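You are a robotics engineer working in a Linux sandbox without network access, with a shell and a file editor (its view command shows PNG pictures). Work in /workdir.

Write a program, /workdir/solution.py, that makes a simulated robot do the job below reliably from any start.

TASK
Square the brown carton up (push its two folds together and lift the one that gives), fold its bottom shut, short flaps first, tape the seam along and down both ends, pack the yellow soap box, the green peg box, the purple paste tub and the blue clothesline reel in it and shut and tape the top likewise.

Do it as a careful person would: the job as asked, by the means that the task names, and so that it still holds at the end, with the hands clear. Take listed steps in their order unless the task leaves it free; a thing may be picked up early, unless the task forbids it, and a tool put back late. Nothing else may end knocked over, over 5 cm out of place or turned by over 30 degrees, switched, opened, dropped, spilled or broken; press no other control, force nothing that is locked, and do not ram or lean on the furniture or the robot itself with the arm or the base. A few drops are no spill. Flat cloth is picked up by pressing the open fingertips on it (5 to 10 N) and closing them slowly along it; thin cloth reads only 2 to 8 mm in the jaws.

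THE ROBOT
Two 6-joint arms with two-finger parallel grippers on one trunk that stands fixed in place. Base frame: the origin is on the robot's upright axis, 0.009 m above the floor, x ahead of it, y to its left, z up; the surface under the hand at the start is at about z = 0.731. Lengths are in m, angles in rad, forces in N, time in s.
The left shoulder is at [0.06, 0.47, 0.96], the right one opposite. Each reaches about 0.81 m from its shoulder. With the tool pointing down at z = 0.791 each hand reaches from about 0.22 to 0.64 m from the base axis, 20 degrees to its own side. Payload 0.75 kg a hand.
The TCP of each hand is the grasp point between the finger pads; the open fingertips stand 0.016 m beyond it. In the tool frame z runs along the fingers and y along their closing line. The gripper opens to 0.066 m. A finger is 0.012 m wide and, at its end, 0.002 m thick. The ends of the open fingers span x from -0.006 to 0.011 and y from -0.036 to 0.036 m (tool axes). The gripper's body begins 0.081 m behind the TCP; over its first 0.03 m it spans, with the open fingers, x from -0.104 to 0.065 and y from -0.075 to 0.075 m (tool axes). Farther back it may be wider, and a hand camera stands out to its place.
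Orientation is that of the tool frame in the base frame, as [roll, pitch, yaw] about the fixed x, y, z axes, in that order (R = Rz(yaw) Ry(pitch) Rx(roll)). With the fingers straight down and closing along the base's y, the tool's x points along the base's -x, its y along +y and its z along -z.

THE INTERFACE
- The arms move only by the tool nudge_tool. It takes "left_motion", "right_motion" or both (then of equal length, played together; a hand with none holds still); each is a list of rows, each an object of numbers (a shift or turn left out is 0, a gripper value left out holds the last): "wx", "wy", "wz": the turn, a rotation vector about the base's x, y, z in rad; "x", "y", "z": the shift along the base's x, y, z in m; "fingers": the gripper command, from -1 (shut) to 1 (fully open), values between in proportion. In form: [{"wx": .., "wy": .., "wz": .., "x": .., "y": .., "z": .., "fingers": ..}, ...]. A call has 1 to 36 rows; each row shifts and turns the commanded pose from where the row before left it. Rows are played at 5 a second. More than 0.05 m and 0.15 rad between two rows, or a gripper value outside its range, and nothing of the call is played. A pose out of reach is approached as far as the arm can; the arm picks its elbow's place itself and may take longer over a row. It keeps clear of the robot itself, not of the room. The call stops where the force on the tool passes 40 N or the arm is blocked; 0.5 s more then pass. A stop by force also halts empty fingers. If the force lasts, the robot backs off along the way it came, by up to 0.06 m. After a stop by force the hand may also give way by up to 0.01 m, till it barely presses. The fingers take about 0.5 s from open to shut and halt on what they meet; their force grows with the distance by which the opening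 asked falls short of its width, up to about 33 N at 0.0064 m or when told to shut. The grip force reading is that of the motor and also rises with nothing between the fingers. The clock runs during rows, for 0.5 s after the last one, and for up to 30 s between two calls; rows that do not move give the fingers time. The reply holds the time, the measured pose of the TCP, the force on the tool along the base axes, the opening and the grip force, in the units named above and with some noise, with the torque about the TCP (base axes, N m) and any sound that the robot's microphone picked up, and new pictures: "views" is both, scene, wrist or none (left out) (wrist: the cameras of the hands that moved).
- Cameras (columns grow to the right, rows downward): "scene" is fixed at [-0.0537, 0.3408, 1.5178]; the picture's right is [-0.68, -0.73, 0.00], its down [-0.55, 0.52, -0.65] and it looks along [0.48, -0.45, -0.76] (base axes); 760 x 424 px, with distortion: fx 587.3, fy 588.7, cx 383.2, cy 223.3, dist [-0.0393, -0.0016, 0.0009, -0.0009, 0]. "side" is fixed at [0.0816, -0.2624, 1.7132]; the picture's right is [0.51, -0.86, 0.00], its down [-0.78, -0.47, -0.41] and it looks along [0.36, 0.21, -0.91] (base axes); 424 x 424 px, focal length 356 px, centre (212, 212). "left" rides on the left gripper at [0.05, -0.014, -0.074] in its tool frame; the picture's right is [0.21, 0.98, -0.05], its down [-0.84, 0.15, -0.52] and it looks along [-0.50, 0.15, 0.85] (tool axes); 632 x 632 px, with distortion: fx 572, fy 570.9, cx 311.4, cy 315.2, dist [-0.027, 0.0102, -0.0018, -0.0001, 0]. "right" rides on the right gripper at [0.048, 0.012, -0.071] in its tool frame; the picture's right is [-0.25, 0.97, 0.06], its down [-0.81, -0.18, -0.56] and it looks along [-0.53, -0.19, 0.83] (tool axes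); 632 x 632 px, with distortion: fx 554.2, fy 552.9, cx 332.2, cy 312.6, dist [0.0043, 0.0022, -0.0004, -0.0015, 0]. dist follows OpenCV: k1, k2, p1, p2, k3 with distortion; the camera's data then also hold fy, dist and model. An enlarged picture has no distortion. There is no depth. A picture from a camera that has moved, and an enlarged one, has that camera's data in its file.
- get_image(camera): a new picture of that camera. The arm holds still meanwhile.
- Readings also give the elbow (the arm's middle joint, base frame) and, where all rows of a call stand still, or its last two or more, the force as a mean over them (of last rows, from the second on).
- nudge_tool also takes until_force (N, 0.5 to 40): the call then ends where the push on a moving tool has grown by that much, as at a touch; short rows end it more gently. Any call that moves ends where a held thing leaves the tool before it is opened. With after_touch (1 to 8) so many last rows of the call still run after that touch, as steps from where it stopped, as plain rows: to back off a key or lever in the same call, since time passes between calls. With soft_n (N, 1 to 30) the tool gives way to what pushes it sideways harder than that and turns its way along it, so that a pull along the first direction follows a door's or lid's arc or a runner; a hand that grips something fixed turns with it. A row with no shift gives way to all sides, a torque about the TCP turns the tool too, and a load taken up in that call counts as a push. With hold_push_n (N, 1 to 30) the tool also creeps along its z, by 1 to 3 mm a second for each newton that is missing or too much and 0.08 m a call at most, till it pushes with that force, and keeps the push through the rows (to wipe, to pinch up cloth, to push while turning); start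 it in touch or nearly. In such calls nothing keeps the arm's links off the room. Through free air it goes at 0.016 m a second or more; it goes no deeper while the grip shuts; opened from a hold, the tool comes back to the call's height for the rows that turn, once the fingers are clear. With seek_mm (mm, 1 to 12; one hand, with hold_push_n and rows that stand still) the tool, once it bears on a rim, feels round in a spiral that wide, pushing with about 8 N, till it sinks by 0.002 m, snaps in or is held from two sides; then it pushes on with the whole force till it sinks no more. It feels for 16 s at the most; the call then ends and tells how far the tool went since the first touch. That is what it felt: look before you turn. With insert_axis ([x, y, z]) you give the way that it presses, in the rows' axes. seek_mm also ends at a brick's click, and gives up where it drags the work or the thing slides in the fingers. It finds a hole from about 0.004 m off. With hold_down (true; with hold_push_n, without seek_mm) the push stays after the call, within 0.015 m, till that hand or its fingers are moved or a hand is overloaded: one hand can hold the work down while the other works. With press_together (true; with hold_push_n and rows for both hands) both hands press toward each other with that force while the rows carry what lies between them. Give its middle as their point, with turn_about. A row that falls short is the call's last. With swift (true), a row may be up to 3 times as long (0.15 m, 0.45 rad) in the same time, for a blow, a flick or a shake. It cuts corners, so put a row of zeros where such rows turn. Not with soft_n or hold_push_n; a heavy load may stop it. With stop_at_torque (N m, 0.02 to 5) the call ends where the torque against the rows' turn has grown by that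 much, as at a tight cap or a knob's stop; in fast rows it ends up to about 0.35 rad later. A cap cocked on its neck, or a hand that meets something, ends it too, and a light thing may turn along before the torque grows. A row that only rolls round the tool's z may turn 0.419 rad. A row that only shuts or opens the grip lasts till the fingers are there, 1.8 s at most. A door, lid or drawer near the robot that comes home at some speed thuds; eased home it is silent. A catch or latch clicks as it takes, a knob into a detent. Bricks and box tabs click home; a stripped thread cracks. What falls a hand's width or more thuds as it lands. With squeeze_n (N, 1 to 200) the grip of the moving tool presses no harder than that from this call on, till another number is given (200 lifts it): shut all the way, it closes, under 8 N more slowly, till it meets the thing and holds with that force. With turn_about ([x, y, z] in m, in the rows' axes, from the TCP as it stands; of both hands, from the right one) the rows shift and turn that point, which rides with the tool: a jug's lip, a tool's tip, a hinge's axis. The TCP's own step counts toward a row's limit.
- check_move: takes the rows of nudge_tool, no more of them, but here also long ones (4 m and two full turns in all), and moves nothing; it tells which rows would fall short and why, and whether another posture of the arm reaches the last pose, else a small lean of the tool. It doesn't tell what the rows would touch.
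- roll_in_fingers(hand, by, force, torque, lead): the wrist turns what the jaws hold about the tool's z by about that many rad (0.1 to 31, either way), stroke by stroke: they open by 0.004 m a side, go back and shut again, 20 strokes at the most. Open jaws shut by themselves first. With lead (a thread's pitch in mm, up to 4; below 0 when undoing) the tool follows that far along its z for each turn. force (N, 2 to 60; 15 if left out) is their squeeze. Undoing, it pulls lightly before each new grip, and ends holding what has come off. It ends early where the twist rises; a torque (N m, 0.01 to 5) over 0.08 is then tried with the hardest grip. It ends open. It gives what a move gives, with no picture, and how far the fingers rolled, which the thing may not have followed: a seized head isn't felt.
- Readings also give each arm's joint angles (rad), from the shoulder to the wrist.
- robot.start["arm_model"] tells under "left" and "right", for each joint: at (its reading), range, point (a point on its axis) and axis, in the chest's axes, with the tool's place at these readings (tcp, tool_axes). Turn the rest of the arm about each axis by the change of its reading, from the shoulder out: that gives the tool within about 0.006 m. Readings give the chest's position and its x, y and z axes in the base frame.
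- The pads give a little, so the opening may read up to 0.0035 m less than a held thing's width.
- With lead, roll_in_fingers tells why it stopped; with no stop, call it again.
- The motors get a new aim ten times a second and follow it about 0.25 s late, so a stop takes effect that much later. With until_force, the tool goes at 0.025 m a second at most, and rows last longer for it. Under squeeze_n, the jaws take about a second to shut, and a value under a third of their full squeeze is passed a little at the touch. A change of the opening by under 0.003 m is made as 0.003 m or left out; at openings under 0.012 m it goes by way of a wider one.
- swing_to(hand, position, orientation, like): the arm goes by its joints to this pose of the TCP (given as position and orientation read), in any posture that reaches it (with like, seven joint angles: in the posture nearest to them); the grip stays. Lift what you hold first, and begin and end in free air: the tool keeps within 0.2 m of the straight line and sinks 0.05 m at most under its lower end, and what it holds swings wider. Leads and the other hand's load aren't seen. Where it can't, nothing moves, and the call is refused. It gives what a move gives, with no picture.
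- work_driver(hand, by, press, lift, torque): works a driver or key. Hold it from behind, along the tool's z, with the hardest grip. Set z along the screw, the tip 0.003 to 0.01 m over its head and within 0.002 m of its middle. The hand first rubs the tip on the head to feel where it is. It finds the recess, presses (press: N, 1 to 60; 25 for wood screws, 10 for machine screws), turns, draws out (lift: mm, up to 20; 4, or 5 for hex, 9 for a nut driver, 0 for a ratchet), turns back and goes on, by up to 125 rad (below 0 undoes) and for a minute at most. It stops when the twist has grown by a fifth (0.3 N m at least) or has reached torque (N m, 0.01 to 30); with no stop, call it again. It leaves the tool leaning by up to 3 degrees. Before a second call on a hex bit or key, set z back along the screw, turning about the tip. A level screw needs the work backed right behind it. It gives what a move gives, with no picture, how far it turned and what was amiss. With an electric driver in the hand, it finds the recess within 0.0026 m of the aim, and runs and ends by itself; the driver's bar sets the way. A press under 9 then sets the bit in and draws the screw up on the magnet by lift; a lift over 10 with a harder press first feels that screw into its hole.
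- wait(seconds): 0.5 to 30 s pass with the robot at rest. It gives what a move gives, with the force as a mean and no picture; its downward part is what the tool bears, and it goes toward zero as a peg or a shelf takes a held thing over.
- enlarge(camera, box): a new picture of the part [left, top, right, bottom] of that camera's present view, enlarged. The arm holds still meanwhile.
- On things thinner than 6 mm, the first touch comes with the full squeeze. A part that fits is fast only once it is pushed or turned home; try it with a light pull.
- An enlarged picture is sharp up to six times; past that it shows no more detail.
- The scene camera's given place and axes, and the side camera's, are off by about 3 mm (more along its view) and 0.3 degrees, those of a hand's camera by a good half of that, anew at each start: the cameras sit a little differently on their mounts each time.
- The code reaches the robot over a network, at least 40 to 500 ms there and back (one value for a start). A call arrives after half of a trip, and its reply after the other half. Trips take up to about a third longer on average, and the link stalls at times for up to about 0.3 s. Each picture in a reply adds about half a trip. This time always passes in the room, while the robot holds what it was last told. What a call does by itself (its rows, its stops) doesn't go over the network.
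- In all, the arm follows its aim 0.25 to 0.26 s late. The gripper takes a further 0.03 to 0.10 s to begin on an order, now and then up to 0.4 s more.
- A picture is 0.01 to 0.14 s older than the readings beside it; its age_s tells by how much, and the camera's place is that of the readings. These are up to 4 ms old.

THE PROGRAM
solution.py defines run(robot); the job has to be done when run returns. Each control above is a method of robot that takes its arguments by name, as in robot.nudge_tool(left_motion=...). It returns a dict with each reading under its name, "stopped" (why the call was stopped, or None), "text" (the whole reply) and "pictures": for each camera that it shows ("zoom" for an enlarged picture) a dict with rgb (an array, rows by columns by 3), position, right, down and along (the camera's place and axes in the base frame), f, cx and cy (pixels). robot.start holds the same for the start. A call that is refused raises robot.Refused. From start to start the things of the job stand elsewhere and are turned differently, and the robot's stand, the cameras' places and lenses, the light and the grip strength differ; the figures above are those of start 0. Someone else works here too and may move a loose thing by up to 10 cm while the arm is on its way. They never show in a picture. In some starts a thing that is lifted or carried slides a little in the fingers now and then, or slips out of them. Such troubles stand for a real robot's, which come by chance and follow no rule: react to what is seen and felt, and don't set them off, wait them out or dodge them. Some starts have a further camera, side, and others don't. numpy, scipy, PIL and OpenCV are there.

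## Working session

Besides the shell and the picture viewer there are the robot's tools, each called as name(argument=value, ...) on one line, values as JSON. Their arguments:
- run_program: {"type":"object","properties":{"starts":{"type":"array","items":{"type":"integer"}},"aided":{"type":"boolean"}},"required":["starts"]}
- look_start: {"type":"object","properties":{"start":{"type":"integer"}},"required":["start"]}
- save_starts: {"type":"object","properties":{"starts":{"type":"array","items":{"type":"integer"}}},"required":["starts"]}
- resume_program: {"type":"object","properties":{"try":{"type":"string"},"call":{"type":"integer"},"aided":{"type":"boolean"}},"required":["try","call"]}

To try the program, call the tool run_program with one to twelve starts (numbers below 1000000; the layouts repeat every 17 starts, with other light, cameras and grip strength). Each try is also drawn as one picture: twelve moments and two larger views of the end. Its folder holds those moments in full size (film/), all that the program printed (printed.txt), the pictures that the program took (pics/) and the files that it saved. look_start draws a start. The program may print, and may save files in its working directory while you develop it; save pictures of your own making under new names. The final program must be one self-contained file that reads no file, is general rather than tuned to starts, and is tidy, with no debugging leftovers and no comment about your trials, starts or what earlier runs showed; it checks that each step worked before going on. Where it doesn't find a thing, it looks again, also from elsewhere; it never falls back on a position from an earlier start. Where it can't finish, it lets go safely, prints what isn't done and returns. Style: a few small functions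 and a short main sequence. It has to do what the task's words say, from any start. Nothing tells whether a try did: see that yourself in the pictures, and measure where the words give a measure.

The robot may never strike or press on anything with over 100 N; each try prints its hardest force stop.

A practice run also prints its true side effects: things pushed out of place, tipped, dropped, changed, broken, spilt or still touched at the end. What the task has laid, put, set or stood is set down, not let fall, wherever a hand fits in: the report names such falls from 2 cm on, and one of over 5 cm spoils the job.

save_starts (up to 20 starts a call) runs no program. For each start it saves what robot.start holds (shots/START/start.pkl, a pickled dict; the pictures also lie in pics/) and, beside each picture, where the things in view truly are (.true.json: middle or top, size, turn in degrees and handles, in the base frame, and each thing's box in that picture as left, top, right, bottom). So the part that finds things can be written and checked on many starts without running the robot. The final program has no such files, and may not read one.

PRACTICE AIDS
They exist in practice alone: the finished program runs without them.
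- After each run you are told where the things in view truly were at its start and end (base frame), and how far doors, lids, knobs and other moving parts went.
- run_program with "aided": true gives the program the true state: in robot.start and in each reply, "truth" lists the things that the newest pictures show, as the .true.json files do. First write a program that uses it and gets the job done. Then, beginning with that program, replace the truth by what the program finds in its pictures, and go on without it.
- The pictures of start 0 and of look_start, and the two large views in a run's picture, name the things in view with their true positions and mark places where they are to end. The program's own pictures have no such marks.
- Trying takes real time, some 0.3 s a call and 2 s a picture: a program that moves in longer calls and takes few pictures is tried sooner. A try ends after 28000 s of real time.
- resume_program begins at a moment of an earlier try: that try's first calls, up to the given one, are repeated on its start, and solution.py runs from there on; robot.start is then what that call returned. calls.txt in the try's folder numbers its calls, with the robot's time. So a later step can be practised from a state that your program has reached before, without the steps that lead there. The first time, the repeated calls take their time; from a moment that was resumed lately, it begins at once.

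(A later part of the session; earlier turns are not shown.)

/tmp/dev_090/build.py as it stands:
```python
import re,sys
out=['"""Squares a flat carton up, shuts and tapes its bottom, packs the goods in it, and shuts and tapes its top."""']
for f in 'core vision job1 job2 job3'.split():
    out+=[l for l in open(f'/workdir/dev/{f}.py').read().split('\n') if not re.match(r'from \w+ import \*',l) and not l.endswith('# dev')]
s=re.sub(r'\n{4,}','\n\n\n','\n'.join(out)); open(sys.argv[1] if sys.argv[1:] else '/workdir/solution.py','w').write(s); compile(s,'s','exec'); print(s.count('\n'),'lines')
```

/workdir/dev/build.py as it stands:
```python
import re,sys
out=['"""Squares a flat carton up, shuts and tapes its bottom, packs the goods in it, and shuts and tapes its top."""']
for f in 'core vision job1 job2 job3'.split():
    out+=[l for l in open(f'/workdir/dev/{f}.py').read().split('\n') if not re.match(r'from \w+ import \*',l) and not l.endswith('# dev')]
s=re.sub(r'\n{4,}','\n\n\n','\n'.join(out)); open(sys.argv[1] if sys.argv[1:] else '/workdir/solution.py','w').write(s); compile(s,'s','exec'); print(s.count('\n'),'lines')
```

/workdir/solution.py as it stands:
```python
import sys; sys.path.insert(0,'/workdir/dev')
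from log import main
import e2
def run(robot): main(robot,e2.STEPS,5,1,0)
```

```bash
cd /workdir && cat dev/job1.py dev/job3.py; cat dev/log.py
```

```text
from vision import *

# ---------------------------------------------------------------- surveying the table

def bed(carton):
    """The frame on the table amid the wall on which the carton lies; x points away from the robot."""
    return carton.T @ pose(rot(Z, carton.form[0]) @ vec(-.085, 0, -.0505) - .004 * X, rot(Y, 90))


def lying(carton, angle):
    """The pose and form of the lying carton if its walls are opened by the angle."""
    opened = Thing(carton.name, carton_shape, carton.T, np.r_[angle - 90, carton.form[1:]])
    return bed(carton) @ inv(bed(opened)) @ carton.T, opened.form


def survey(bench):
    """Finds the things of the job, and the errors of the arms and cameras."""
    first = list(bench.first.values())
    carton = Thing('carton', carton_shape, pose(SHELF_EDGE + (.17, -.2, -.088), rot(Y, -90)), (-88, 0, 0, 0, 0, 0))
    bench.discover(carton, first, .25, range(-48, 49, 8))
    F = bed(carton)
    bench.table = F[2, 3]
    board = Thing('board', board_shape, F @ pose((.08, .27, 0)), (.28, .183), [carton])
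    leaflet = Thing('leaflet', leaflet_shape, F @ pose((.23, -.06, 0)), (), [carton, board])
    bench.discover(board, first, .15, range(-30, 31, 10))
    bench.discover(leaflet, first, .14, range(-24, 25, 6))
    carton.rivals = [board]
    bench.find('right', carton, .1, range(-24, 25, 8))
    views = []
    for hand, (turn, roll, down, distance) in product(HANDS, ((35, 90, 55, .4), (0, 160, 45, .4), (-35, -90, 55, .4),
                                                              (0, -30, 65, .28), (20, 45, 50, .28), (0, 0, 45, .45))):
        bench.watch(hand, carton, turn, roll, down, distance)
        views.append(bench.view(hand))
    if bench.calibrate(views + [bench.view(camera, carton) for camera in bench.fixed]) < SURE:
        raise Failed('the cameras do not agree on the carton')
    F = bed(carton)
    bench.table = board.T[2, 3] = leaflet.T[2, 3] = F[2, 3]
    gun = Thing('gun', gun_shape, F @ pose((-.05, -.43, .029)))
    bench.find('right', gun, .2, range(-90, 91, 8))
    bench.find('left', board, .03, (-8, 0, 8), (.01, .01))
    views += [bench.view(camera) for camera in bench.first]
    leaflet.fit(views, ON_TABLE)
    bench.map_table(views)
    carton.rivals, gun.backdrop = [board, gun], [carton, board, leaflet]
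    views = bench.views(board)
    for name, (shape, size) in GOODS.items():
        good, forms = Thing(name, shape, board.T @ pose(.012 * Z), size), tuple(.04 * vec(*size))
        if bench.discover(good, views, .2, range(0, 180, 15), forms) < SURE:
            bench.find('left', Thing(name, shape, board.T @ pose(.012 * Z), size), .25, range(0, 180, 15), forms)


# ---------------------------------------------------------------- squaring the carton up

def blade(side, down, slant, roll):
    """Shut fingers as a blade along a fold, leaning away from it to the side and slanted toward the robot."""
    return aim(-90 * side, down) @ rot(X, -side * slant) @ rot(Z, roll)


def stop_strokes(F):
    """The left fingertips push the left fold along the table, and later make way for the rising wall."""
    def stroke(x, down, slant, roll, rise):
        way = [(vec(x, y, z + abs(slant) * 1e-4), down) for y, z in ((.131, .05), (.131, .018), (.131, .004), (.107, .004), (.114, .006))]
        way += [((x, .108, .006) + rot(X, -a) @ (0, -rise * part, .006), min(down, 138 - a)) for a, part in ((70, .5), (80, 1), (90, 1))]
        return [F @ tip_at(p, blade(1, lean, slant, roll)) for p, lean in way + [((x, .155, .07), 48), ((x, .29, .13), 48)]]
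    return [(30 * rise - 15 * x + abs(slant) / 60 + (70 - down) / 32, stroke(x, down, slant, roll, rise))
            for x, down, slant, roll, rise in product((0, -.035, -.06), (70, 62, 54), (0, 15, -15, 30, 42), (-90, 90), (.01, .035))]


def lift_strokes(F, angle):
    """The right fingertips feel the table, take the right fold and, lying in its groove, lead it up and over."""
    def stroke(x, down, slant, roll):
        def fold(a):
            return vec(x, -.132, .0095 if a else .0053 + (down - 60) * 1.2e-4) - .171 * rot(X, -max(a, angle)) @ Y
        way = [(vec(x, -.303, z), down) for z in (.05, .012, .004 + slant * 1e-4)]
        way += [(fold(0), down), (fold(14), down), (fold(14), 48)]
        way += [(fold(a), np.interp(a, (40, 90), (48, 70))) for a in range(20, 131, 10)]
        return [F @ tip_at(p, blade(-1, lean, slant, roll)) for p, lean in way]
    return [(abs(x) * 30 + slant / 30 + (down - 60) / 14, stroke(x, down, slant, roll))
            for x, down, slant, roll in product((0, -.03, .03), (60, 67, 74, 82), (0, 15, 30), (90, -90))]


def make_room(bench, carton):
    """Slides the flat carton under a fingertip to where both hands get at its folds."""
    def costs(_):
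        yield max(bench.crowding(Thing('carton', carton_shape, *lying(carton, angle)), .012, .06) for angle in (2, 12, 30, 130))
        yield bench.rate('left', stop_strokes(bed(carton)), 0, ('carton', 'table'), .015)
        yield bench.rate('right', lift_strokes(bed(carton), 2), 0, ('carton', 'table'), .012)

    F = bed(carton)
    places = [(10 * np.hypot(x, y) + abs(turn) / 20 + 1.5 * any((x, y, turn)),
               pose((x, y, 0)) @ F @ pose(R=rot(Z, turn)) @ inv(F) @ carton.T)
              for x, y, turn in product((0, -.012, .012, -.03, .03, -.06, .06), np.arange(-3, 4) * .02, (0, -9, 9, -18, 18))]
    goal, spots = bench.best_place(carton, places, costs), place(inv(carton.T) @ F, [(0, .04, .011), (0, -.21, .011)])
    for _ in range(4):
        offs = norm(place(goal - carton.T, spots), axis=1)
        if offs.max() < .009:
            return
        bench.drag('right', carton, spots[offs.argmax()], place(goal, spots[offs.argmax()]), 6)


def open_walls(bench, carton, higher):
    """Pushes the folds together, lifts the right one and holds the walls beyond square till they will stay square."""
    def squeeze(angle, force, share=1.):
        push = F[:3, :3] @ rot(X, -angle) @ vec(force * skew, force, min(angle / 20, 4))
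        return dict(left=-share * push * (1, 1, 0) - 5 * Z * (angle == 0), right=push)

    for _ in range(3):
        F = bed(carton)
        stop = bench.go('left', stop_strokes(F), 0, ('carton', 'table'), .012)
        lift = bench.go('right', lift_strokes(F, carton.form[0] + 90), 0, ('carton', 'table'), .012)
        if bench.look(carton) < .004:
            break
    skew = place(stop[2] - lift[2], .016 * Z) @ F[:3, 0] / .41
    bench.follow(dict(left=stop[1:2], right=lift[1:2]), 2)
    bench.follow(dict(left=stop[2:3], right=lift[2:3]), 2, .02, -10 * Z)
    stop = list(pose(-np.clip(bench.lag('left'), -.004, .004) * Z) @ stop)
    lift = list(pose((higher - bench.lag('right')) * Z) @ lift)
    print('felt', 1e3 * bench.lag('left')[2:], 1e3 * bench.lag('right')[2:], end=' ')  # dev
    bench.move(dict(right=lift[3:4]), push=dict(right=NONE))
    bench.settle('right')
    bench.follow(dict(left=stop[3:4] * 2), 8, .03, -5 * Z)
    bench.note('pushed')  # dev
    bench.move(dict(left=stop[4:5], right=[bench.tool('right')]), .03, push=squeeze(0, 8))
    bench.move(dict(right=lift[4:6]), .05)
    bench.press(squeeze(0, 16))
    bench.note('16N')  # dev
    bench.move(dict(left=stop[4:5], right=lift[6:9]), .05, push=squeeze(40, 14))
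    bench.note('40')  # dev
    bench.move(dict(left=stop[4:5], right=lift[9:11]), .05, push=squeeze(60, 16, .5))
    bench.move(dict(left=stop[5:8], right=lift[11:14]), .05, push=squeeze(90, 16, 0))
    bench.move(dict(left=stop[8:]))
    bench.note('90')  # dev
    bench.move(dict(right=lift[14:]), .05, push=dict(right=-8 * Z))
    bench.rest(60)
    bench.move(dict(right=lift[16:13:-1]), .05, push=dict(right=-5 * Z))
    bench.move(dict(right=[pose(.04 * Z) @ lift[13]]), .02, push=dict(right=NONE))


def see_lying(bench, carton):
    """Sees where the lying carton is and how far it is open."""
    def fitted(angle):
        carton.T, carton.form = guesses[angle]
        spread = (.02, .02, .01, 0, 0, .1, 8 * (angle > 2))
        return bench.discover(carton, views, .12, (-8, 0, 8)) and carton.fit(views, spread), carton.T, carton.form

    guesses = {angle: lying(carton, angle) for angle in (2, 10, 35, 60, 90)}
    carton.T, carton.form = guesses[90]
    bench.watch('left', carton, -35, down=35)
    views = bench.views(carton, False)
    _, carton.T, carton.form = max(map(fitted, guesses), key=lambda seen: seen[0])
    if carton.form[0] < -83:
        fitted(2)
    bench.show(carton, 'square')  # dev


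def square_up(bench):
    carton = bench.things['carton']
    for higher in (0, -.002, .002):
        if carton.form[0] < -83:
            make_room(bench, carton)
        open_walls(bench, carton, higher)
        see_lying(bench, carton)
        if abs(carton.form[0]) < 12:
            return
    raise Failed('the carton does not stay square')
from job2 import *

# ---------------------------------------------------------------- packing

SLOTS = {'soap box': (-.048, .066), 'peg box': (.042, .06), 'paste tub': (.042, -.022), 'clothesline reel': (-.048, -.016)}


def grip_on(turn, tilt, pitch):
    """A grip across a good, in its frame: turned, tilted toward one finger and pitched about the closing line."""
    R = rot(Z, turn) @ rot(X, tilt) @ rot(Y, pitch) @ aim(0, 90)
    return tip_at(.008 * R[:, 2] * (1, 1, 0) + max(.015, .004 + .033 * abs(R[2, 1])) * Z, R)


def down_to(T, height=.07):
    return [pose(height * Z) @ T, T]


def turns_of(good):
    return range(0, 360, 180 if len(good.form) == 3 else 30)


def slot_of(bench, good):
    """Where a good is let go; it leans toward the middle, since only there the hand fits in."""
    x, y = SLOTS[good.name]
    return bench.things['carton'].T @ pose((x, y, -.085), rot(Y, -555 * x) @ rot(Z, 90))


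def packing_grips(bench, good):
    """The grips, with their costs, with which the right hand best reaches into the carton."""
    blocks = bench.room('carton', *GOODS) + list(bench.things['carton'].blocks(False))
    rated = [(abs(pitch) / 30 + bench.choose('right', [(0, down_to(slot_of(bench, good) @ grip_on(turn, 0, pitch), .21))],
                                             blocks, good.form[-2] + .012, None, .008)[0], turn, pitch)
             for turn, pitch in product((0, 180), (0, -15, 15, -22, 22))]
    return [(cost, grip_on(turn, 0, pitch)) for (cost, _, pitch), turn in product(sorted(rated)[:4], turns_of(good))]


def ground(bench, T):
    """The height of the board, of the carton's bottom or of the table under T."""
    return bench.table + max(height * (block_distance(level(T, bench.table)[:3, 3], bench.things[name].blocks()) < .004)
                             for name, height in (('board', .012), ('carton', .009)))


def is_packed(bench, good):
    corners = place(inv(bench.things['carton'].T), good.corners())
    return (np.abs(corners.mean(0)[:2]) < (.075, .11)).all() and corners[:, 2].max() < -.005


def find_good(bench, good):
    """Looks for a good that may have fallen, also onto its side, with the nearer hand first."""
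    def fitted(sizes):
        good.T, good.form = last, form[sizes]
        bench.discover(good, views, .3, range(0, 180, 15))
        good.T = level(good.T, ground(bench, good.T))
        return good.fit(views, ON_TABLE), good.T, good.form

    last, form = level(good.T, bench.table + .006), good.form
    faces = ([0, 1, 2], [0, 2, 1]) if 'box' in good.name else ([0, 1], [0, 1, 0])
    for (turn, down), hand in product(((0, 70), (35, 50)), HANDS[::1 if last[1, 3] > 0 else -1]):
        bench.watch(hand, good, turn, down=down)
        views = bench.views(good, False)
        sure, good.T, good.form = max(map(fitted, faces), key=lambda seen: seen[0])
        bench.show(good, f'found {sure:.2f}')  # dev
        if sure > SURE:
            return
        good.T, good.form = last, form
    raise Failed(f'the {good.name} is not to be seen')


def pick(bench, hand, good, grips):
    """Takes a good with the best of the grips."""
    stroke = bench.approach(hand, good, lambda: [(cost, down_to(good.T @ grip)) for cost, grip in grips], .066)
    good.home = level(good.T, ground(bench, good.T))
    low = good.home @ inv(good.T) @ stroke[1]
    if not bench.follow({hand: [pose(.03 * Z) @ low, low, low]}, 2, .05) or norm(bench.lag(hand)) > .012:
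        raise Failed(f'the fingers do not get round the {good.name}')
    bench.grip({hand: 0}, squeeze_n=10)
    if abs(bench.width(hand) - good.form[-2]) > .01:
        raise Failed(f'the {good.name} is not between the fingers')
    bench.carry(hand, good, .1)
    bench.move({hand: stroke[:1]}, .08, push={hand: NONE})
    bench.check_grip(good)


def set_down(bench, good, T, height, turns=(0,)):
    """Lowers the held good from a height to the pose T and lets go."""
    hand, blocks = good.hand, bench.room('carton', *GOODS) + list(bench.things['carton'].blocks(False))
    strokes = [(0, down_to(T @ pose(R=rot(Z, turn)) @ good.grip, height)) for turn in turns]
    stroke = bench.choose(hand, strokes, blocks, bench.width(hand), None, .008)[1]
    if stroke is None:
        raise Failed(f'the {hand} hand cannot set the {good.name} down')
    goal = bench.go(hand, [(0, stroke)], enough=-1)[1] @ inv(good.grip)
    low = goal @ bench.check_grip(good)
    bench.follow({hand: [pose(z * Z) @ low for z in np.linspace(height, 0, int(height / .05) + 2)] + [low]}, 2, .08)
    bench.press({hand: NONE})
    bench.release(good, bench.width(hand) + .012, T[2, 3])
    bench.move({hand: [low @ pose(-.025 * Z), pose(height * Z) @ low @ pose(-.01 * Z)]}, .08)


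def fetching_grips(good):
    return [(abs(tilt) / 6 + abs(pitch) / 30, grip_on(turn, tilt, pitch))
            for turn, tilt, pitch in product(turns_of(good), (0, 12, -12, 22, -22), range(-45, 46, 15))]


def grip_cost(bench, hand, good, grips, T):
    """The cost of the best of the grips if the good stands at T."""
    return bench.rate(hand, [(cost, down_to(T @ grip)) for cost, grip in grips], .066, (good.name,), .003)


def hand_over(bench, good):
    """The left hand sets a good down where the right one can take it."""
    def costs(T):
        raised = T[2, 3] > bench.table
        yield bench.crowding(good, .008, but=('board',) * int(raised)) + 1000 * raised * block_distance(good.corners()[::2], board).max()
        yield grip_cost(bench, 'right', good, right_grips, T)
        yield grip_cost(bench, 'left', good, left_grips, T)

    def rated(grips, T):
        return sorted([(grip_cost(bench, 'left', good, [grip], T), grip[1]) for grip in grips], key=lambda g: g[0])

    board = list(bench.things['board'].blocks())
    left_grips, right_grips = rated(fetching_grips(good), good.T)[:8], packing_grips(bench, good)
    spot = bench.best_place(good, [(3 * np.hypot(x - .35, y), pose((x, y, bench.table + z), rot(Z, yaw))) for x, y, z, yaw in product(
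        np.arange(.28, .5, .04), np.arange(-.08, .13, .04), (0, .012), range(0, 360, 30))], costs)
    pick(bench, 'left', good, rated(left_grips, spot)[:1])
    set_down(bench, good, spot, .07)
    bench.watch('left', bench.things['carton'], 20, down=45, distance=.55)


def draw_near(bench, good):
    """Slides a good that is hard to take toward the left arm, after setting aside what is in its way."""
    def hard():
        print('   hard', good.name[:4], round(grip_cost(bench, 'left', good, fetching_grips(good), good.T), 1))  # dev
        return grip_cost(bench, 'left', good, fetching_grips(good), good.T) > 4

    for _ in range(3):
        middle, way = place(good.T, .018 * Z), .048 * unit((bench.arms['left'].shoulder - good.T[:3, 3]) * (1, 1, 0))
        for other in map(bench.things.get, GOODS):
            if other is not good and block_distance(middle + way, other.blocks()) < .04 and hard():
                hand_over(bench, other)
        if not hard():
            return
        bench.drag('left', good, place(inv(good.T), middle - way), middle + .2 * way, 0)


def put_in(bench, good):
    grips = packing_grips(bench, good)
    if grip_cost(bench, 'right', good, grips, good.T) > grips[0][0] + 1.5:
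        draw_near(bench, good)
        hand_over(bench, good)
    pick(bench, 'right', good, grips)
    see_carton(bench)
    set_down(bench, good, slot_of(bench, good), .21, turns_of(good))
    good.T = level(good.T, bench.table + .009)
    bench.watch('right', good, down=80, distance=.38)
    bench.look(good, spread=(.02, .02, .003, .05, .05, .1))
    bench.inside()  # dev


def pack(name, bench):
    """A good has a home from when it is first touched till it is seen in the carton; so long it may be anywhere."""
    for good in map(bench.things.get, GOODS):
        if good.home is not None:
            find_good(bench, good)
    good = bench.things[name]
    if not is_packed(bench, good):
        good.home = good.T
        put_in(bench, good)
    if not is_packed(bench, good):
        raise Failed(f'the {name} is not in the carton')
    good.home = None


# ---------------------------------------------------------------- the job

STEPS = [('finding the things', survey), ('squaring the carton up', square_up), ('standing it bottom up', stand_up),
         ('folding the bottom shut', fold_shut), ('taping the bottom', tape_bottom), ('turning the carton upright', turn_over),
         *[(f'packing the {name}', partial(pack, name)) for name in SLOTS],
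         ('folding the top shut', fold_shut), ('taping the top', tape_top)]


def let_go(bench):
    """Sets down what is held where it came from, and draws the hands back."""
    for thing in filter(lambda t: t.hand, bench.things.values()):
        with suppress(Failed):
            bench.grip({thing.hand: 0})
            if thing.name in GOODS:
                bench.check_grip(thing)
                set_down(bench, thing, thing.home, .07)
            else:
                put_gun(bench, thing.home)
        if thing.hand and bench.width(thing.hand) < .012:
            bench.release(thing, .02, thing.home[2, 3])
    for hand, arm in bench.arms.items():
        with suppress(Failed):
            if not arm.mass:
                bench.grip({hand: min(bench.width(hand) + .015, .066)}, squeeze_n=200)
            if gap(arm.balls(arm.q), bench.room()) < .02:
                bench.leave(hand, pose(), .02 * Z - .06 * bench.tool(hand)[:3, 2])


def attempt(bench, step, tries=5):
    """Does a step, and again if it did not work; gives what went wrong at the last try, or None."""
    for _ in range(tries):
        try:
            return step(bench)
        except (Failed, bench.robot.Refused) as error:
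            trouble = error
            bench.failed(error)  # dev
            let_go(bench)
    return trouble


def run(robot):
    bench = Bench(robot)
    for i, (_, step) in enumerate(STEPS):
        trouble = attempt(bench, step)
        if trouble:
            print(f'Stopped because {trouble}. Not done:', '; '.join(words for words, _ in STEPS[i:]))
            return
"""debug wrapper round Bench"""
import traceback,sys,pickle,os,glob,copy
from vis import *
np.set_printoptions(precision=3,suppress=True,linewidth=220)
NAMES={'soap box':'yellow soap box','peg box':'green peg box','paste tub':'purple paste tub','clothesline reel':'blue clothesline reel','gun':'red tape gun','board':'goods board','leaflet':'carton leaflet'}
def yaw(T): return np.degrees(np.arctan2(-T[0,1],T[1,1]))
def mm(v): return '('+' '.join(f'{x*1e3:.0f}' for x in v)+')'
def deg(v): return mm(np.degrees(v)/1e3)
_fit=Thing.fit
def fit(t,views,*a,**k): t.before=(t.T,t.form,t.grip,a[:2]); t.q=_fit(t,views,*a,**k); LAST[:]=views; return t.q
VERB=0; DUMP=1; os.makedirs('/tmp/dump',exist_ok=True); Thing.hand=Thing.grip=Thing.home=Thing.backdrop=None; View.blocks={}; Thing.fit=fit; LAST=[]
class Log(Bench):
    heard=''
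    def __init__(s,robot):
        s.n=s.moved=0; s.T={}; s.tiles=[]; s.upd(robot.start); Bench.__init__(s,robot)
    def upd(s,r):
        for t in r.get('truth') or []: s.T[t.get('name','carton leaflet')]=dict(t,n=s.n)
    def call(s,name,**k):
        r=Bench.call(s,name,**k); s.n+=1; s.upd(r)
        if name not in('get_image','enlarge'): s.moved=s.n
        known=('stops so far','t:','left_','right_','chest','left joints allow','right joints allow')
        ex=[l for l in r['text'].split('\n') if l and not l.startswith(known)] if name not in('get_image','enlarge') else []
        if ex: print(f'[{s.n}]',' / '.join(e.split('; the commanded')[0][:150] for e in ex).replace('heard: ',''),end=' ' if len(ex)==1 and 'heard' in ex[0] else '\n')
        return r
    def err(s,name):
        th=s.things[name]; t=s.T.get(NAMES.get(name,'brown carton'))
        if not t: return '?'
        if name=='carton': K,f=s.true_carton(); return mm(th.T[:3,3]-K[:3,3])+f" r{deg(rotvec(th.T[:3,:3]@K[:3,:3].T))} "+' '.join(f'{a:.0f}/{b:.0f}' for a,b in zip(th.form,f))
        if name=='gun': a,b=th.T[:3,3]-t['handles'][0],place(th.T,(.0935,.0167,0))-t['centre']; return mm(a)+mm(a+(b-a)*2.5)
        c=np.vstack(sum(th.shape(*th.form).values(),[])); p=place(th.T,(c.min(0)+c.max(0))/2)
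        return mm(p-t['centre'])+f" {(yaw(th.T)-t['yaw']+45)%90-45:.0f} "+(mm(np.sort(np.ptp(c,axis=0))-np.sort(t['size'])) if len(th.form) else '')
    def true_carton(s):
        nm=max(t['n'] for k,t in s.T.items() if k.startswith('brown'))
        T={k[13:]:t for k,t in s.T.items() if k.startswith('brown') and t['n']>=s.moved}
        a=s.a=next((180-T[k]['now'] if k[0]=='b' else T[k]['now'] for k in('back wall','left wall','right wall') if k in T),getattr(s,'a',2))
        d=.17*vec(0,-np.cos(np.radians(a)),np.sin(np.radians(a))); mid=dict(front=-d/2,back=d/2,left=.12*Y,right=-.12*Y); A=[];B=[]
        for w,c in mid.items():
            for e,sg in(('top',1),('bottom',-1)):
                k=f'{w} {e} flap'
                if k in T: A.append(c+X*sg*(.0505 if w in('front','back') else .0465)); B.append(T[k]['pivot'])
        if '' in T: A.append(-d/2-.002*Z); B.append(T['']['centre'])
        if len(A)<3: return np.eye(4),np.zeros(5)
        A=np.array(A);B=np.array(B); R=Rotation.align_vectors(B-B.mean(0),A-A.mean(0))[0].as_matrix(); M=pose(B.mean(0)-R@A.mean(0),R)
        up=R[2,0]>.7; K=M@pose(R=rot(Y,90 if up else -90))@pose(.0505*Z)
        return K,[(a-90)*(-1 if up else 1)]+[T.get(f"{w} {'top' if up else 'bottom'} flap",{}).get('now',np.nan) for w in (('front','left','back','right') if up else ('back','left','front','right'))]
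    def note(s,tag=''):
        s.call('get_image',camera=s.fixed[-1]); K,f=s.true_carton()
        print('  ',s.n,tag,mm(place(K,-.0505*Z)),f'y{yaw(K):.0f} t{deg(np.arcsin(K[2,:2]))}',*[f'{a:.0f}' for a in f],'lag',*[mm(rot(Z,-yaw(K))@s.lag(h)) for h in HANDS])
    def go(s,hand,c,*a,**k):
        r=Bench.go(s,hand,c,*a,**k)
        if VERB: i=[i for i,x in enumerate(c) if x[1] is r][0]; print('  ',s.n,'go',hand,i,'of',len(c),f'{c[i][0]:.1f}',deg(s.arms[hand].q))
        return r
    def play(s,paths,*a,**k):
        r=Bench.play(s,paths,*a,**k)
        if VERB==3:
            if s.things['gun'].hand and s.arms['right'].push.any() and hasattr(s,'H') and place(inv(s.things['carton'].T)@s.tool('right')@inv(s.H),ROLLER)[1]>.11:
                s.roller(s.things['carton'].T); s.gunnote(); a=s.arms['right']; print('gaps',gap(a.balls(s.joints('right')),[],s.other('right')),gap(a.balls(s.joints('right')),s.room('carton')))
                sheet([overlay(v,[s.things['gun']],size=380,tag=f'{s.n} {v.camera}') for v in s.views(s.things['gun'])],3,f'g{s.n}.jpg')
        elif VERB>1 and 'gun' in s.things and s.things['gun'].hand: s.gunnote()
        elif VERB>1 and a and a[0] is not None: s.note(' '.join(h[0]+mm(s.force(h)/1e3) for h in paths))
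        return r
    def gunnote(s):
        s.call('get_image',camera='right'); t=s.T['red tape gun']; H=s.measured('right'); h,c=place(inv(H),t['handles'][0]),place(inv(H),t['centre']); d=c-h; e=np.array(t['centre'])-t['handles'][0]
        print('  ',s.n,f"al{np.degrees(np.arctan2(d[2],d[0])):.0f} tw{np.degrees(np.arcsin(-d[1]/norm(d)))-10:.0f} el{np.degrees(np.arcsin(-e[2]/norm(e))):.0f} h{mm(h)} F{s.reply['right_finger_force']:.0f} w{s.width('right')*1e3:.1f}",mm(s.force('right')/1e3),'lag',mm(s.lag('right')),f"s{s.arms['right'].strain(s.arms['right'].q):.2f}")
    def true_gun(s):
        from scipy.optimize import least_squares
        t=s.T['red tape gun']; G=s.measured('right')@inv(s.things['gun'].grip)
        def res(v):
            T=G@twist(v); y=np.radians(t['yaw'])
            return np.r_[(T[:3,3]-t['handles'][0])/3e-4,(place(T,(.0936,.0165,0))-t['centre'])/3e-4,(np.degrees(np.arccos(T[2,2]))-t['tilt'])/.3,(T[1,0]*np.cos(y)-T[0,0]*np.sin(y))/(.001+.005*norm(T[:2,0])),v[3]/.15]
        return G@twist(least_squares(res,np.zeros(6),x_scale=.01).x)
    def wrist_force(s,hand='right'):
        a=s.arms[hand]; p=a.tool(a.q+1e-5*np.eye(7,6))[:,:3]@np.r_[a.push_at,1]; J=(p[:6]-p[6])/1e-5
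        return a.push+np.linalg.lstsq(np.vstack([J*(SOFTNESS/FRICTION)[:,None],np.eye(3)/30]),np.r_[(a.q-s.joints(hand))/FRICTION,NONE],rcond=None)[0]
    def roller(s,K):
        s.call('get_image',camera=s.fixed[-1]); s.call('get_image',camera='right'); K=s.true_carton()[0]; W=s.true_gun(); G=inv(K)@W; N=inv(K)@s.measured('right')@inv(s.H); H=inv(W)@s.measured('right'); d=np.degrees
        print('  ',s.n,'roller',mm(place(N,ROLLER)),'true',mm(place(G,ROLLER)),f"e{d(np.arctan2(-G[2,0],-G[1,0])):.0f} sw{d(-G[1,2]):.0f} ln{d(G[2,2]):.0f} a{d(np.arctan2(H[0,2],-H[2,2])):.0f} tw{d(H[0,1]*np.sign(H[1,1])):.0f} rl{d(H[2,1]*np.sign(H[1,1])):.0f} w{s.width('right')*1e3:.1f} F{np.round(s.wrist_force()@K[:3,:3],1)}")
    def inside(s):
        K=s.true_carton()[0]; print('  ',*[k[:4]+mm(p)+f"t{t['tilt']}" for k in GOODS for t in [s.T[NAMES[k]]] for p in [place(inv(K),t['centre'])] if abs(p[1])<.13])
    def show(s,thing,tag):
        sheet([overlay(v,[thing],size=380,tag=f'{s.n} {v.camera}') for v in LAST[-4:]],4,f'look{s.n}.jpg')
        r=s.robot,s.first,s.reply; s.robot=s.first=None; s.reply={k:v for k,v in s.reply.items() if k!='pictures'}; DUMP and pickle.dump((s,thing,LAST),open(f'/tmp/dump/{os.path.basename(os.getcwd())}_{s.n}.pkl','wb')); s.robot,s.first,s.reply=r
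        print('  ',s.n,tag,thing.name[:6],f'q{thing.q:.2f}',mm(thing.T[:2,3])+f'{yaw(thing.T):.0f}','err',s.err(thing.name))
    def look(s,thing,*a,**k):
        try: return Bench.look(s,thing,*a,**k)
        finally: s.show(thing,'look')
    def check_grip(s,thing,*a,**k):
        s.H=H=Bench.check_grip(s,thing,*a,**k); s.show(thing,f'held{mm(H[:3,3])}a{np.degrees(np.arctan2(H[0,2],-H[2,2])):.0f} w{s.width(thing.hand)*1e3:.0f}'); return H
    def failed(s,e):
        for f in (sys.stdout,s.out): print('!!',s.n,e,[f'{f.name}:{f.lineno}' for f in traceback.extract_tb(e.__traceback__)[1:]],file=f)
    def save(s,stage):
        r=s.robot; s.robot=None; os.makedirs('st',exist_ok=True); pickle.dump((stage,s),open('st/'+'_'.join(f'{v:.4f}' for v in key(s.reply))+'.pkl','wb')); s.robot=r
def key(r): return np.r_[r['left_position'],r['right_position']]
def main(robot,stages,last=None,tries=3,verb=0):
    global VERB; VERB=verb
    from job3 import attempt
    out=sys.stdout; sys.stdout=open('log.txt','w',1); Log.out=out
    first=0
    if robot.start['t']>1:
        f=[f for f in sorted(glob.glob('/workdir/runs/*/st/*_*_*.pkl')) if np.abs(vec(*os.path.basename(f)[:-4].split('_'))-key(robot.start)).max()<.002][-1]; first,b=pickle.load(open(f,'rb')); b.robot=robot
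    else: b=Log(robot)
    for i,(words,step) in list(enumerate(stages))[first:last]:
        if attempt(b,step,tries): print('FAILED',b.n,words); print('FAILED',b.n,words,file=out); return
        b.save(i+1); print(f'== {b.n} done:',words)
        if i==0: print('  ',*[k[:3]+b.err(k)+f'q{t.q:.1f}' for k,t in b.things.items()])
Log.walls=[]
```

```bash
cd /workdir && sed -n 274,302p dev/vision.py; python3 dev/build.py; cat dev/e2.py; rm -f /tmp/dump/0[0-8]* 2>/dev/null; ls /tmp/dump | wc -l; du -sh /tmp/dump
```

```text
    tape = [cylinder(.125, .025, .0545, -.024, .024), strip, cylinder(*ROLLER[:2], .0125, -.024, .024)]
    return {'red': [handle, *(cylinder(.125, .025, .0365, z, z + .001) for z in (-.025, .024))], 'red orange yellow': [handle] + tape}


def board_shape(length, width):
    return {'brown orange yellow green blue purple': [cuboid((-length / 2, -width / 2, 0), (length / 2, width / 2, .012))]}


def leaflet_shape():
    return {'grey brown orange': [np.array([(x, y, z) for x, z in ((0, 0), (.145, .265), (.193, 0)) for y in (-.21, .21)])]}


def box_shape(colour, length, width, height):
    return {colour: [cuboid((-length / 2, -width / 2, 0), (length / 2, width / 2, height))]}


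def round_shape(colour, width, height, *lies):
    drum = cylinder(0, 0, width / 2, 0, height)
    return {colour: [drum[:, (0, 2, 1)] + (0, -height / 2, width / 2) if lies else drum]}


GOODS = {'soap box': (partial(box_shape, 'yellow'), (.09, .05, .034)),
         'peg box': (partial(box_shape, 'green'), (.1, .052, .038)),
         'clothesline reel': (partial(round_shape, 'blue'), (.054, .037)),
         'paste tub': (partial(round_shape, 'purple'), (.05, .038))}
SCREENS = {'gun': [block(pose(), low, high) for low, high in (((.068, -.04, -.03), (.16, .025, -.026)),
                                                              ((.16, -.048, -.03), (.25, -.005, -.026)),
                                                              ((.088, -.012, -.022), (.162, .062, .022)))]}
ROLLER = vec(.2345, -.0335, 0)
1812 lines
from log import *
from job3 import *
def exp(b):
    take_gun(b); K=b.things['carton'].T
    for e in (115,95):
        for _ in range(2):
            held=hold_gun(b); b.go('right',[(0,gun_poses(K,held,[(-.17,.03,e),(-.16,-.03,e)]))])
        K=see_carton(b); mv=lambda y,z,v=.12,**k: b.move(dict(right=gun_poses(K,held,[(y,z,e)])),v,**k)
        for speed,y in ((.07,-.116),(.11,-.116),(.17,-.116),(.17,-.122),(.17,-.108)):
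            print(e,speed,y,end=': ')
            for z in (-.045,-.025,-.005):
                mv(y-.033,z); print('<',end=''); mv(y,z,speed); print('>',end='')
                if z>-.01: b.roller(K)
                mv(y-.033,z)
            mv(-.2,.02); mv(-.16,-.02); print()
    put_gun(b,b.things['gun'].home)
STEPS[4]=('exp',exp)
598
7.8G	/tmp/dump
```

run_program(starts=[34])

```text
start 34: the program ran to its end; ended at 1877 s after 996 calls; force stops 1, the hardest at 43 N; side effects: none; picture: runs/101_start34/film.png
truly, at the start (base frame, m): brown carton middle [0.299, -0.134, 0.732], turned -88.0 degrees; yellow soap box middle [0.591, 0.132, 0.758], turned -82.0 degrees; brown carton inside top [0.255, -0.135, 0.819], turned -88.0 degrees; green peg box middle [0.493, 0.149, 0.76], turned -43.0 degrees; purple paste tub middle [0.4, 0.078, 0.762], turned 71.0 degrees; blue clothesline reel middle [0.38, 0.152, 0.761], turned 101.0 degrees; brown carton left wall middle [0.299, -0.099, 0.739], turned to 2.0 degrees (shut 90.0, open 0.0); goods board middle [0.486, 0.122, 0.736], turned 100.0 degrees; brown carton left top flap middle [0.388, -0.097, 0.739], turned to 0.0 degrees (shut 90.0, open 0.0); brown carton front top flap middle [0.393, -0.132, 0.732], turned to 0.0 degrees (shut 90.0, open 0.0); brown carton left bottom flap middle [0.209, -0.102, 0.739], turned to 0.0 degrees (shut 90.0, open 0.0); brown carton front bottom flap middle [0.206, -0.137, 0.732], turned to 0.0 degrees (shut 90.0, open 0.0); brown carton back wall middle [0.304, -0.304, 0.742], turned to 178.0 degrees (shut 90.0, open 0.0); brown carton back top flap middle [0.398, -0.301, 0.742], turned to 0.0 degrees (shut 90.0, open 0.0); brown carton back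 bottom flap middle [0.21, -0.307, 0.742], turned to 0.0 degrees (shut 90.0, open 0.0)
truly, at the end (base frame, m): brown carton middle [0.472, -0.159, 0.783], turned -66.0 degrees; yellow soap box middle [0.322, -0.158, 0.754], turned 112.0 degrees; green peg box middle [0.399, -0.125, 0.756], turned -66.0 degrees; purple paste tub middle [0.448, -0.185, 0.754], turned 161.0 degrees; blue clothesline reel middle [0.359, -0.229, 0.755], turned 160.0 degrees; red tape gun middle [0.37, -0.566, 0.76], turned 55.0 degrees; brown carton right top flap middle [0.425, -0.27, 0.827], turned to 93.9 degrees (shut 90.0, open 0.0); brown carton right wall middle [0.444, -0.308, 0.783], turned to 87.9 degrees (shut 90.0, open 0.0); brown carton back top flap middle [0.355, -0.218, 0.833], turned to 90.2 degrees (shut 90.0, open 0.0); brown carton back wall middle [0.316, -0.236, 0.783], turned to 92.1 degrees (shut 90.0, open 0.0); brown carton right bottom flap middle [0.425, -0.27, 0.736], turned to 89.7 degrees (shut 90.0, open 0.0); brown carton front top flap middle [0.432, -0.177, 0.834], turned to 90.2 degrees (shut 90.0, open 0.0); brown carton left wall middle [0.344, -0.086, 0.783], turned to 87.9 degrees (shut 90.0, open 0.0); brown carton back bottom flap middle [0.355, -0.218, 0.732], turned to 90.0 degrees (shut 90.0, open 0.0); goods board middle [0.486, 0.122, 0.736], turned 100.0 degrees; brown carton left top flap middle [0.363, -0.125, 0.83], turned to 89.9 degrees (shut 90.0, open 0.0)
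truly, parts that move: brown carton left wall turns from 90 (shut) to 0 (open) degrees: 2 at the start, 2 to 135 on the way, 87.9 at the end; brown carton left top flap turns from 90 (shut) to 0 (open) degrees: 0 at the start, 0 to 99.9 on the way, 89.9 at the end; brown carton front top flap turns from 90 (shut) to 0 (open) degrees: 0 at the start, -0.5 to 90.3 on the way, 90.2 at the end; brown carton left bottom flap turns from 90 (shut) to 0 (open) degrees: 0 at the start, 0 to 101.7 on the way, 89.7 at the end; brown carton front bottom flap turns from 90 (shut) to 0 (open) degrees: 0 at the start, -0.7 to 90.3 on the way, 90 at the end; brown carton back wall turns from 90 (shut) to 0 (open) degrees: 178 at the start, 45 to 178 on the way, 92.1 at the end; brown carton back top flap turns from 90 (shut) to 0 (open) degrees: 0 at the start, -1.1 to 90.3 on the way, 90.2 at the end; brown carton back bottom flap turns from 90 (shut) to 0 (open) degrees: 0 at the start, -7.8 to 90.3 on the way, 90 at the end
```

View /workdir/runs/101_start34/film.png

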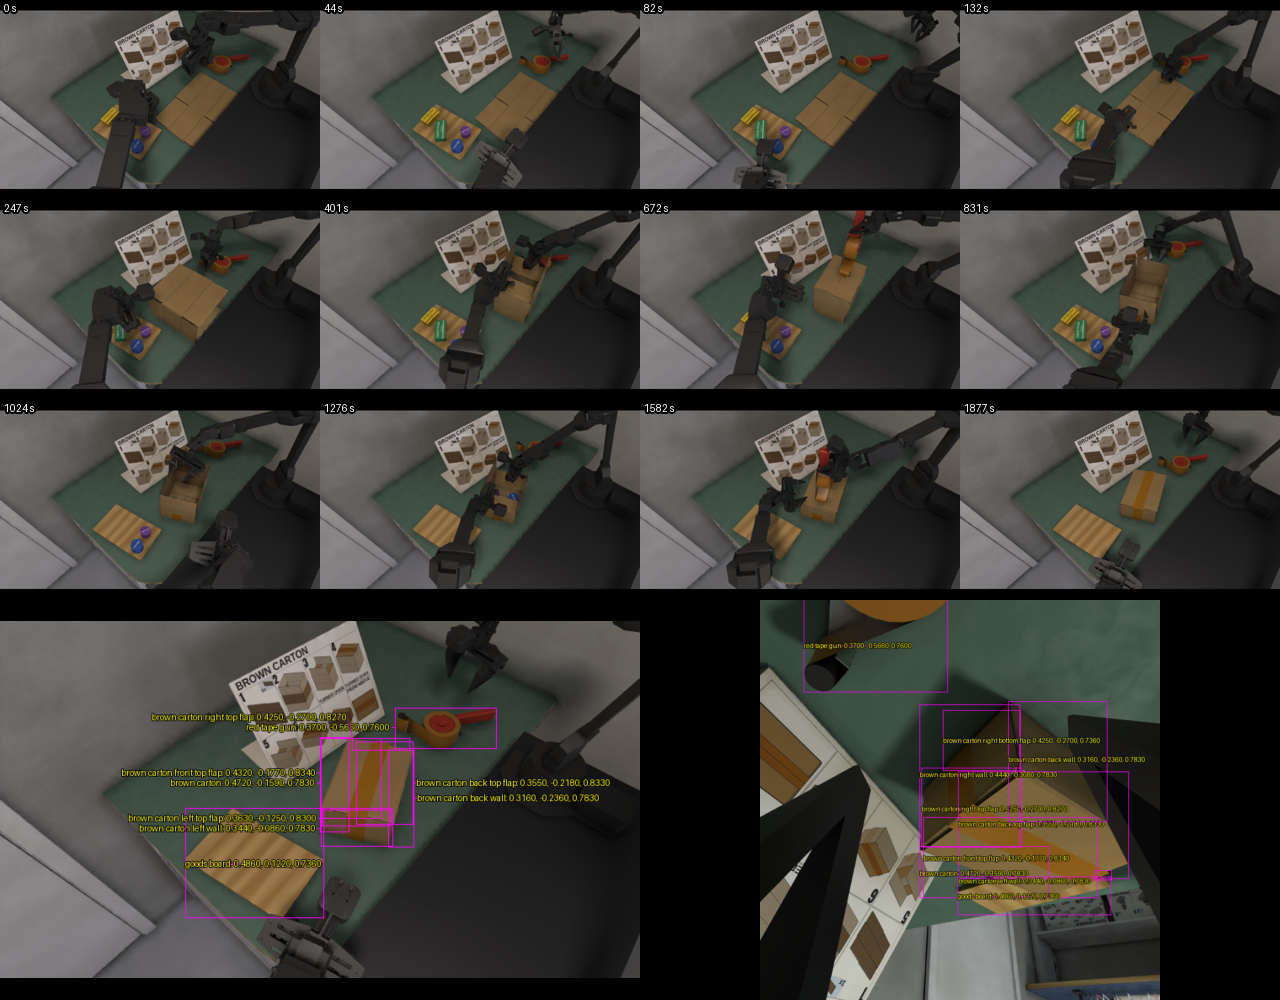

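```bash
cd /workdir && cat runs/101_start34/printed.txt; cp solution.py sol_101.py; rm -f /tmp/dump/09[0-7]*
```

```text
(no output)
```

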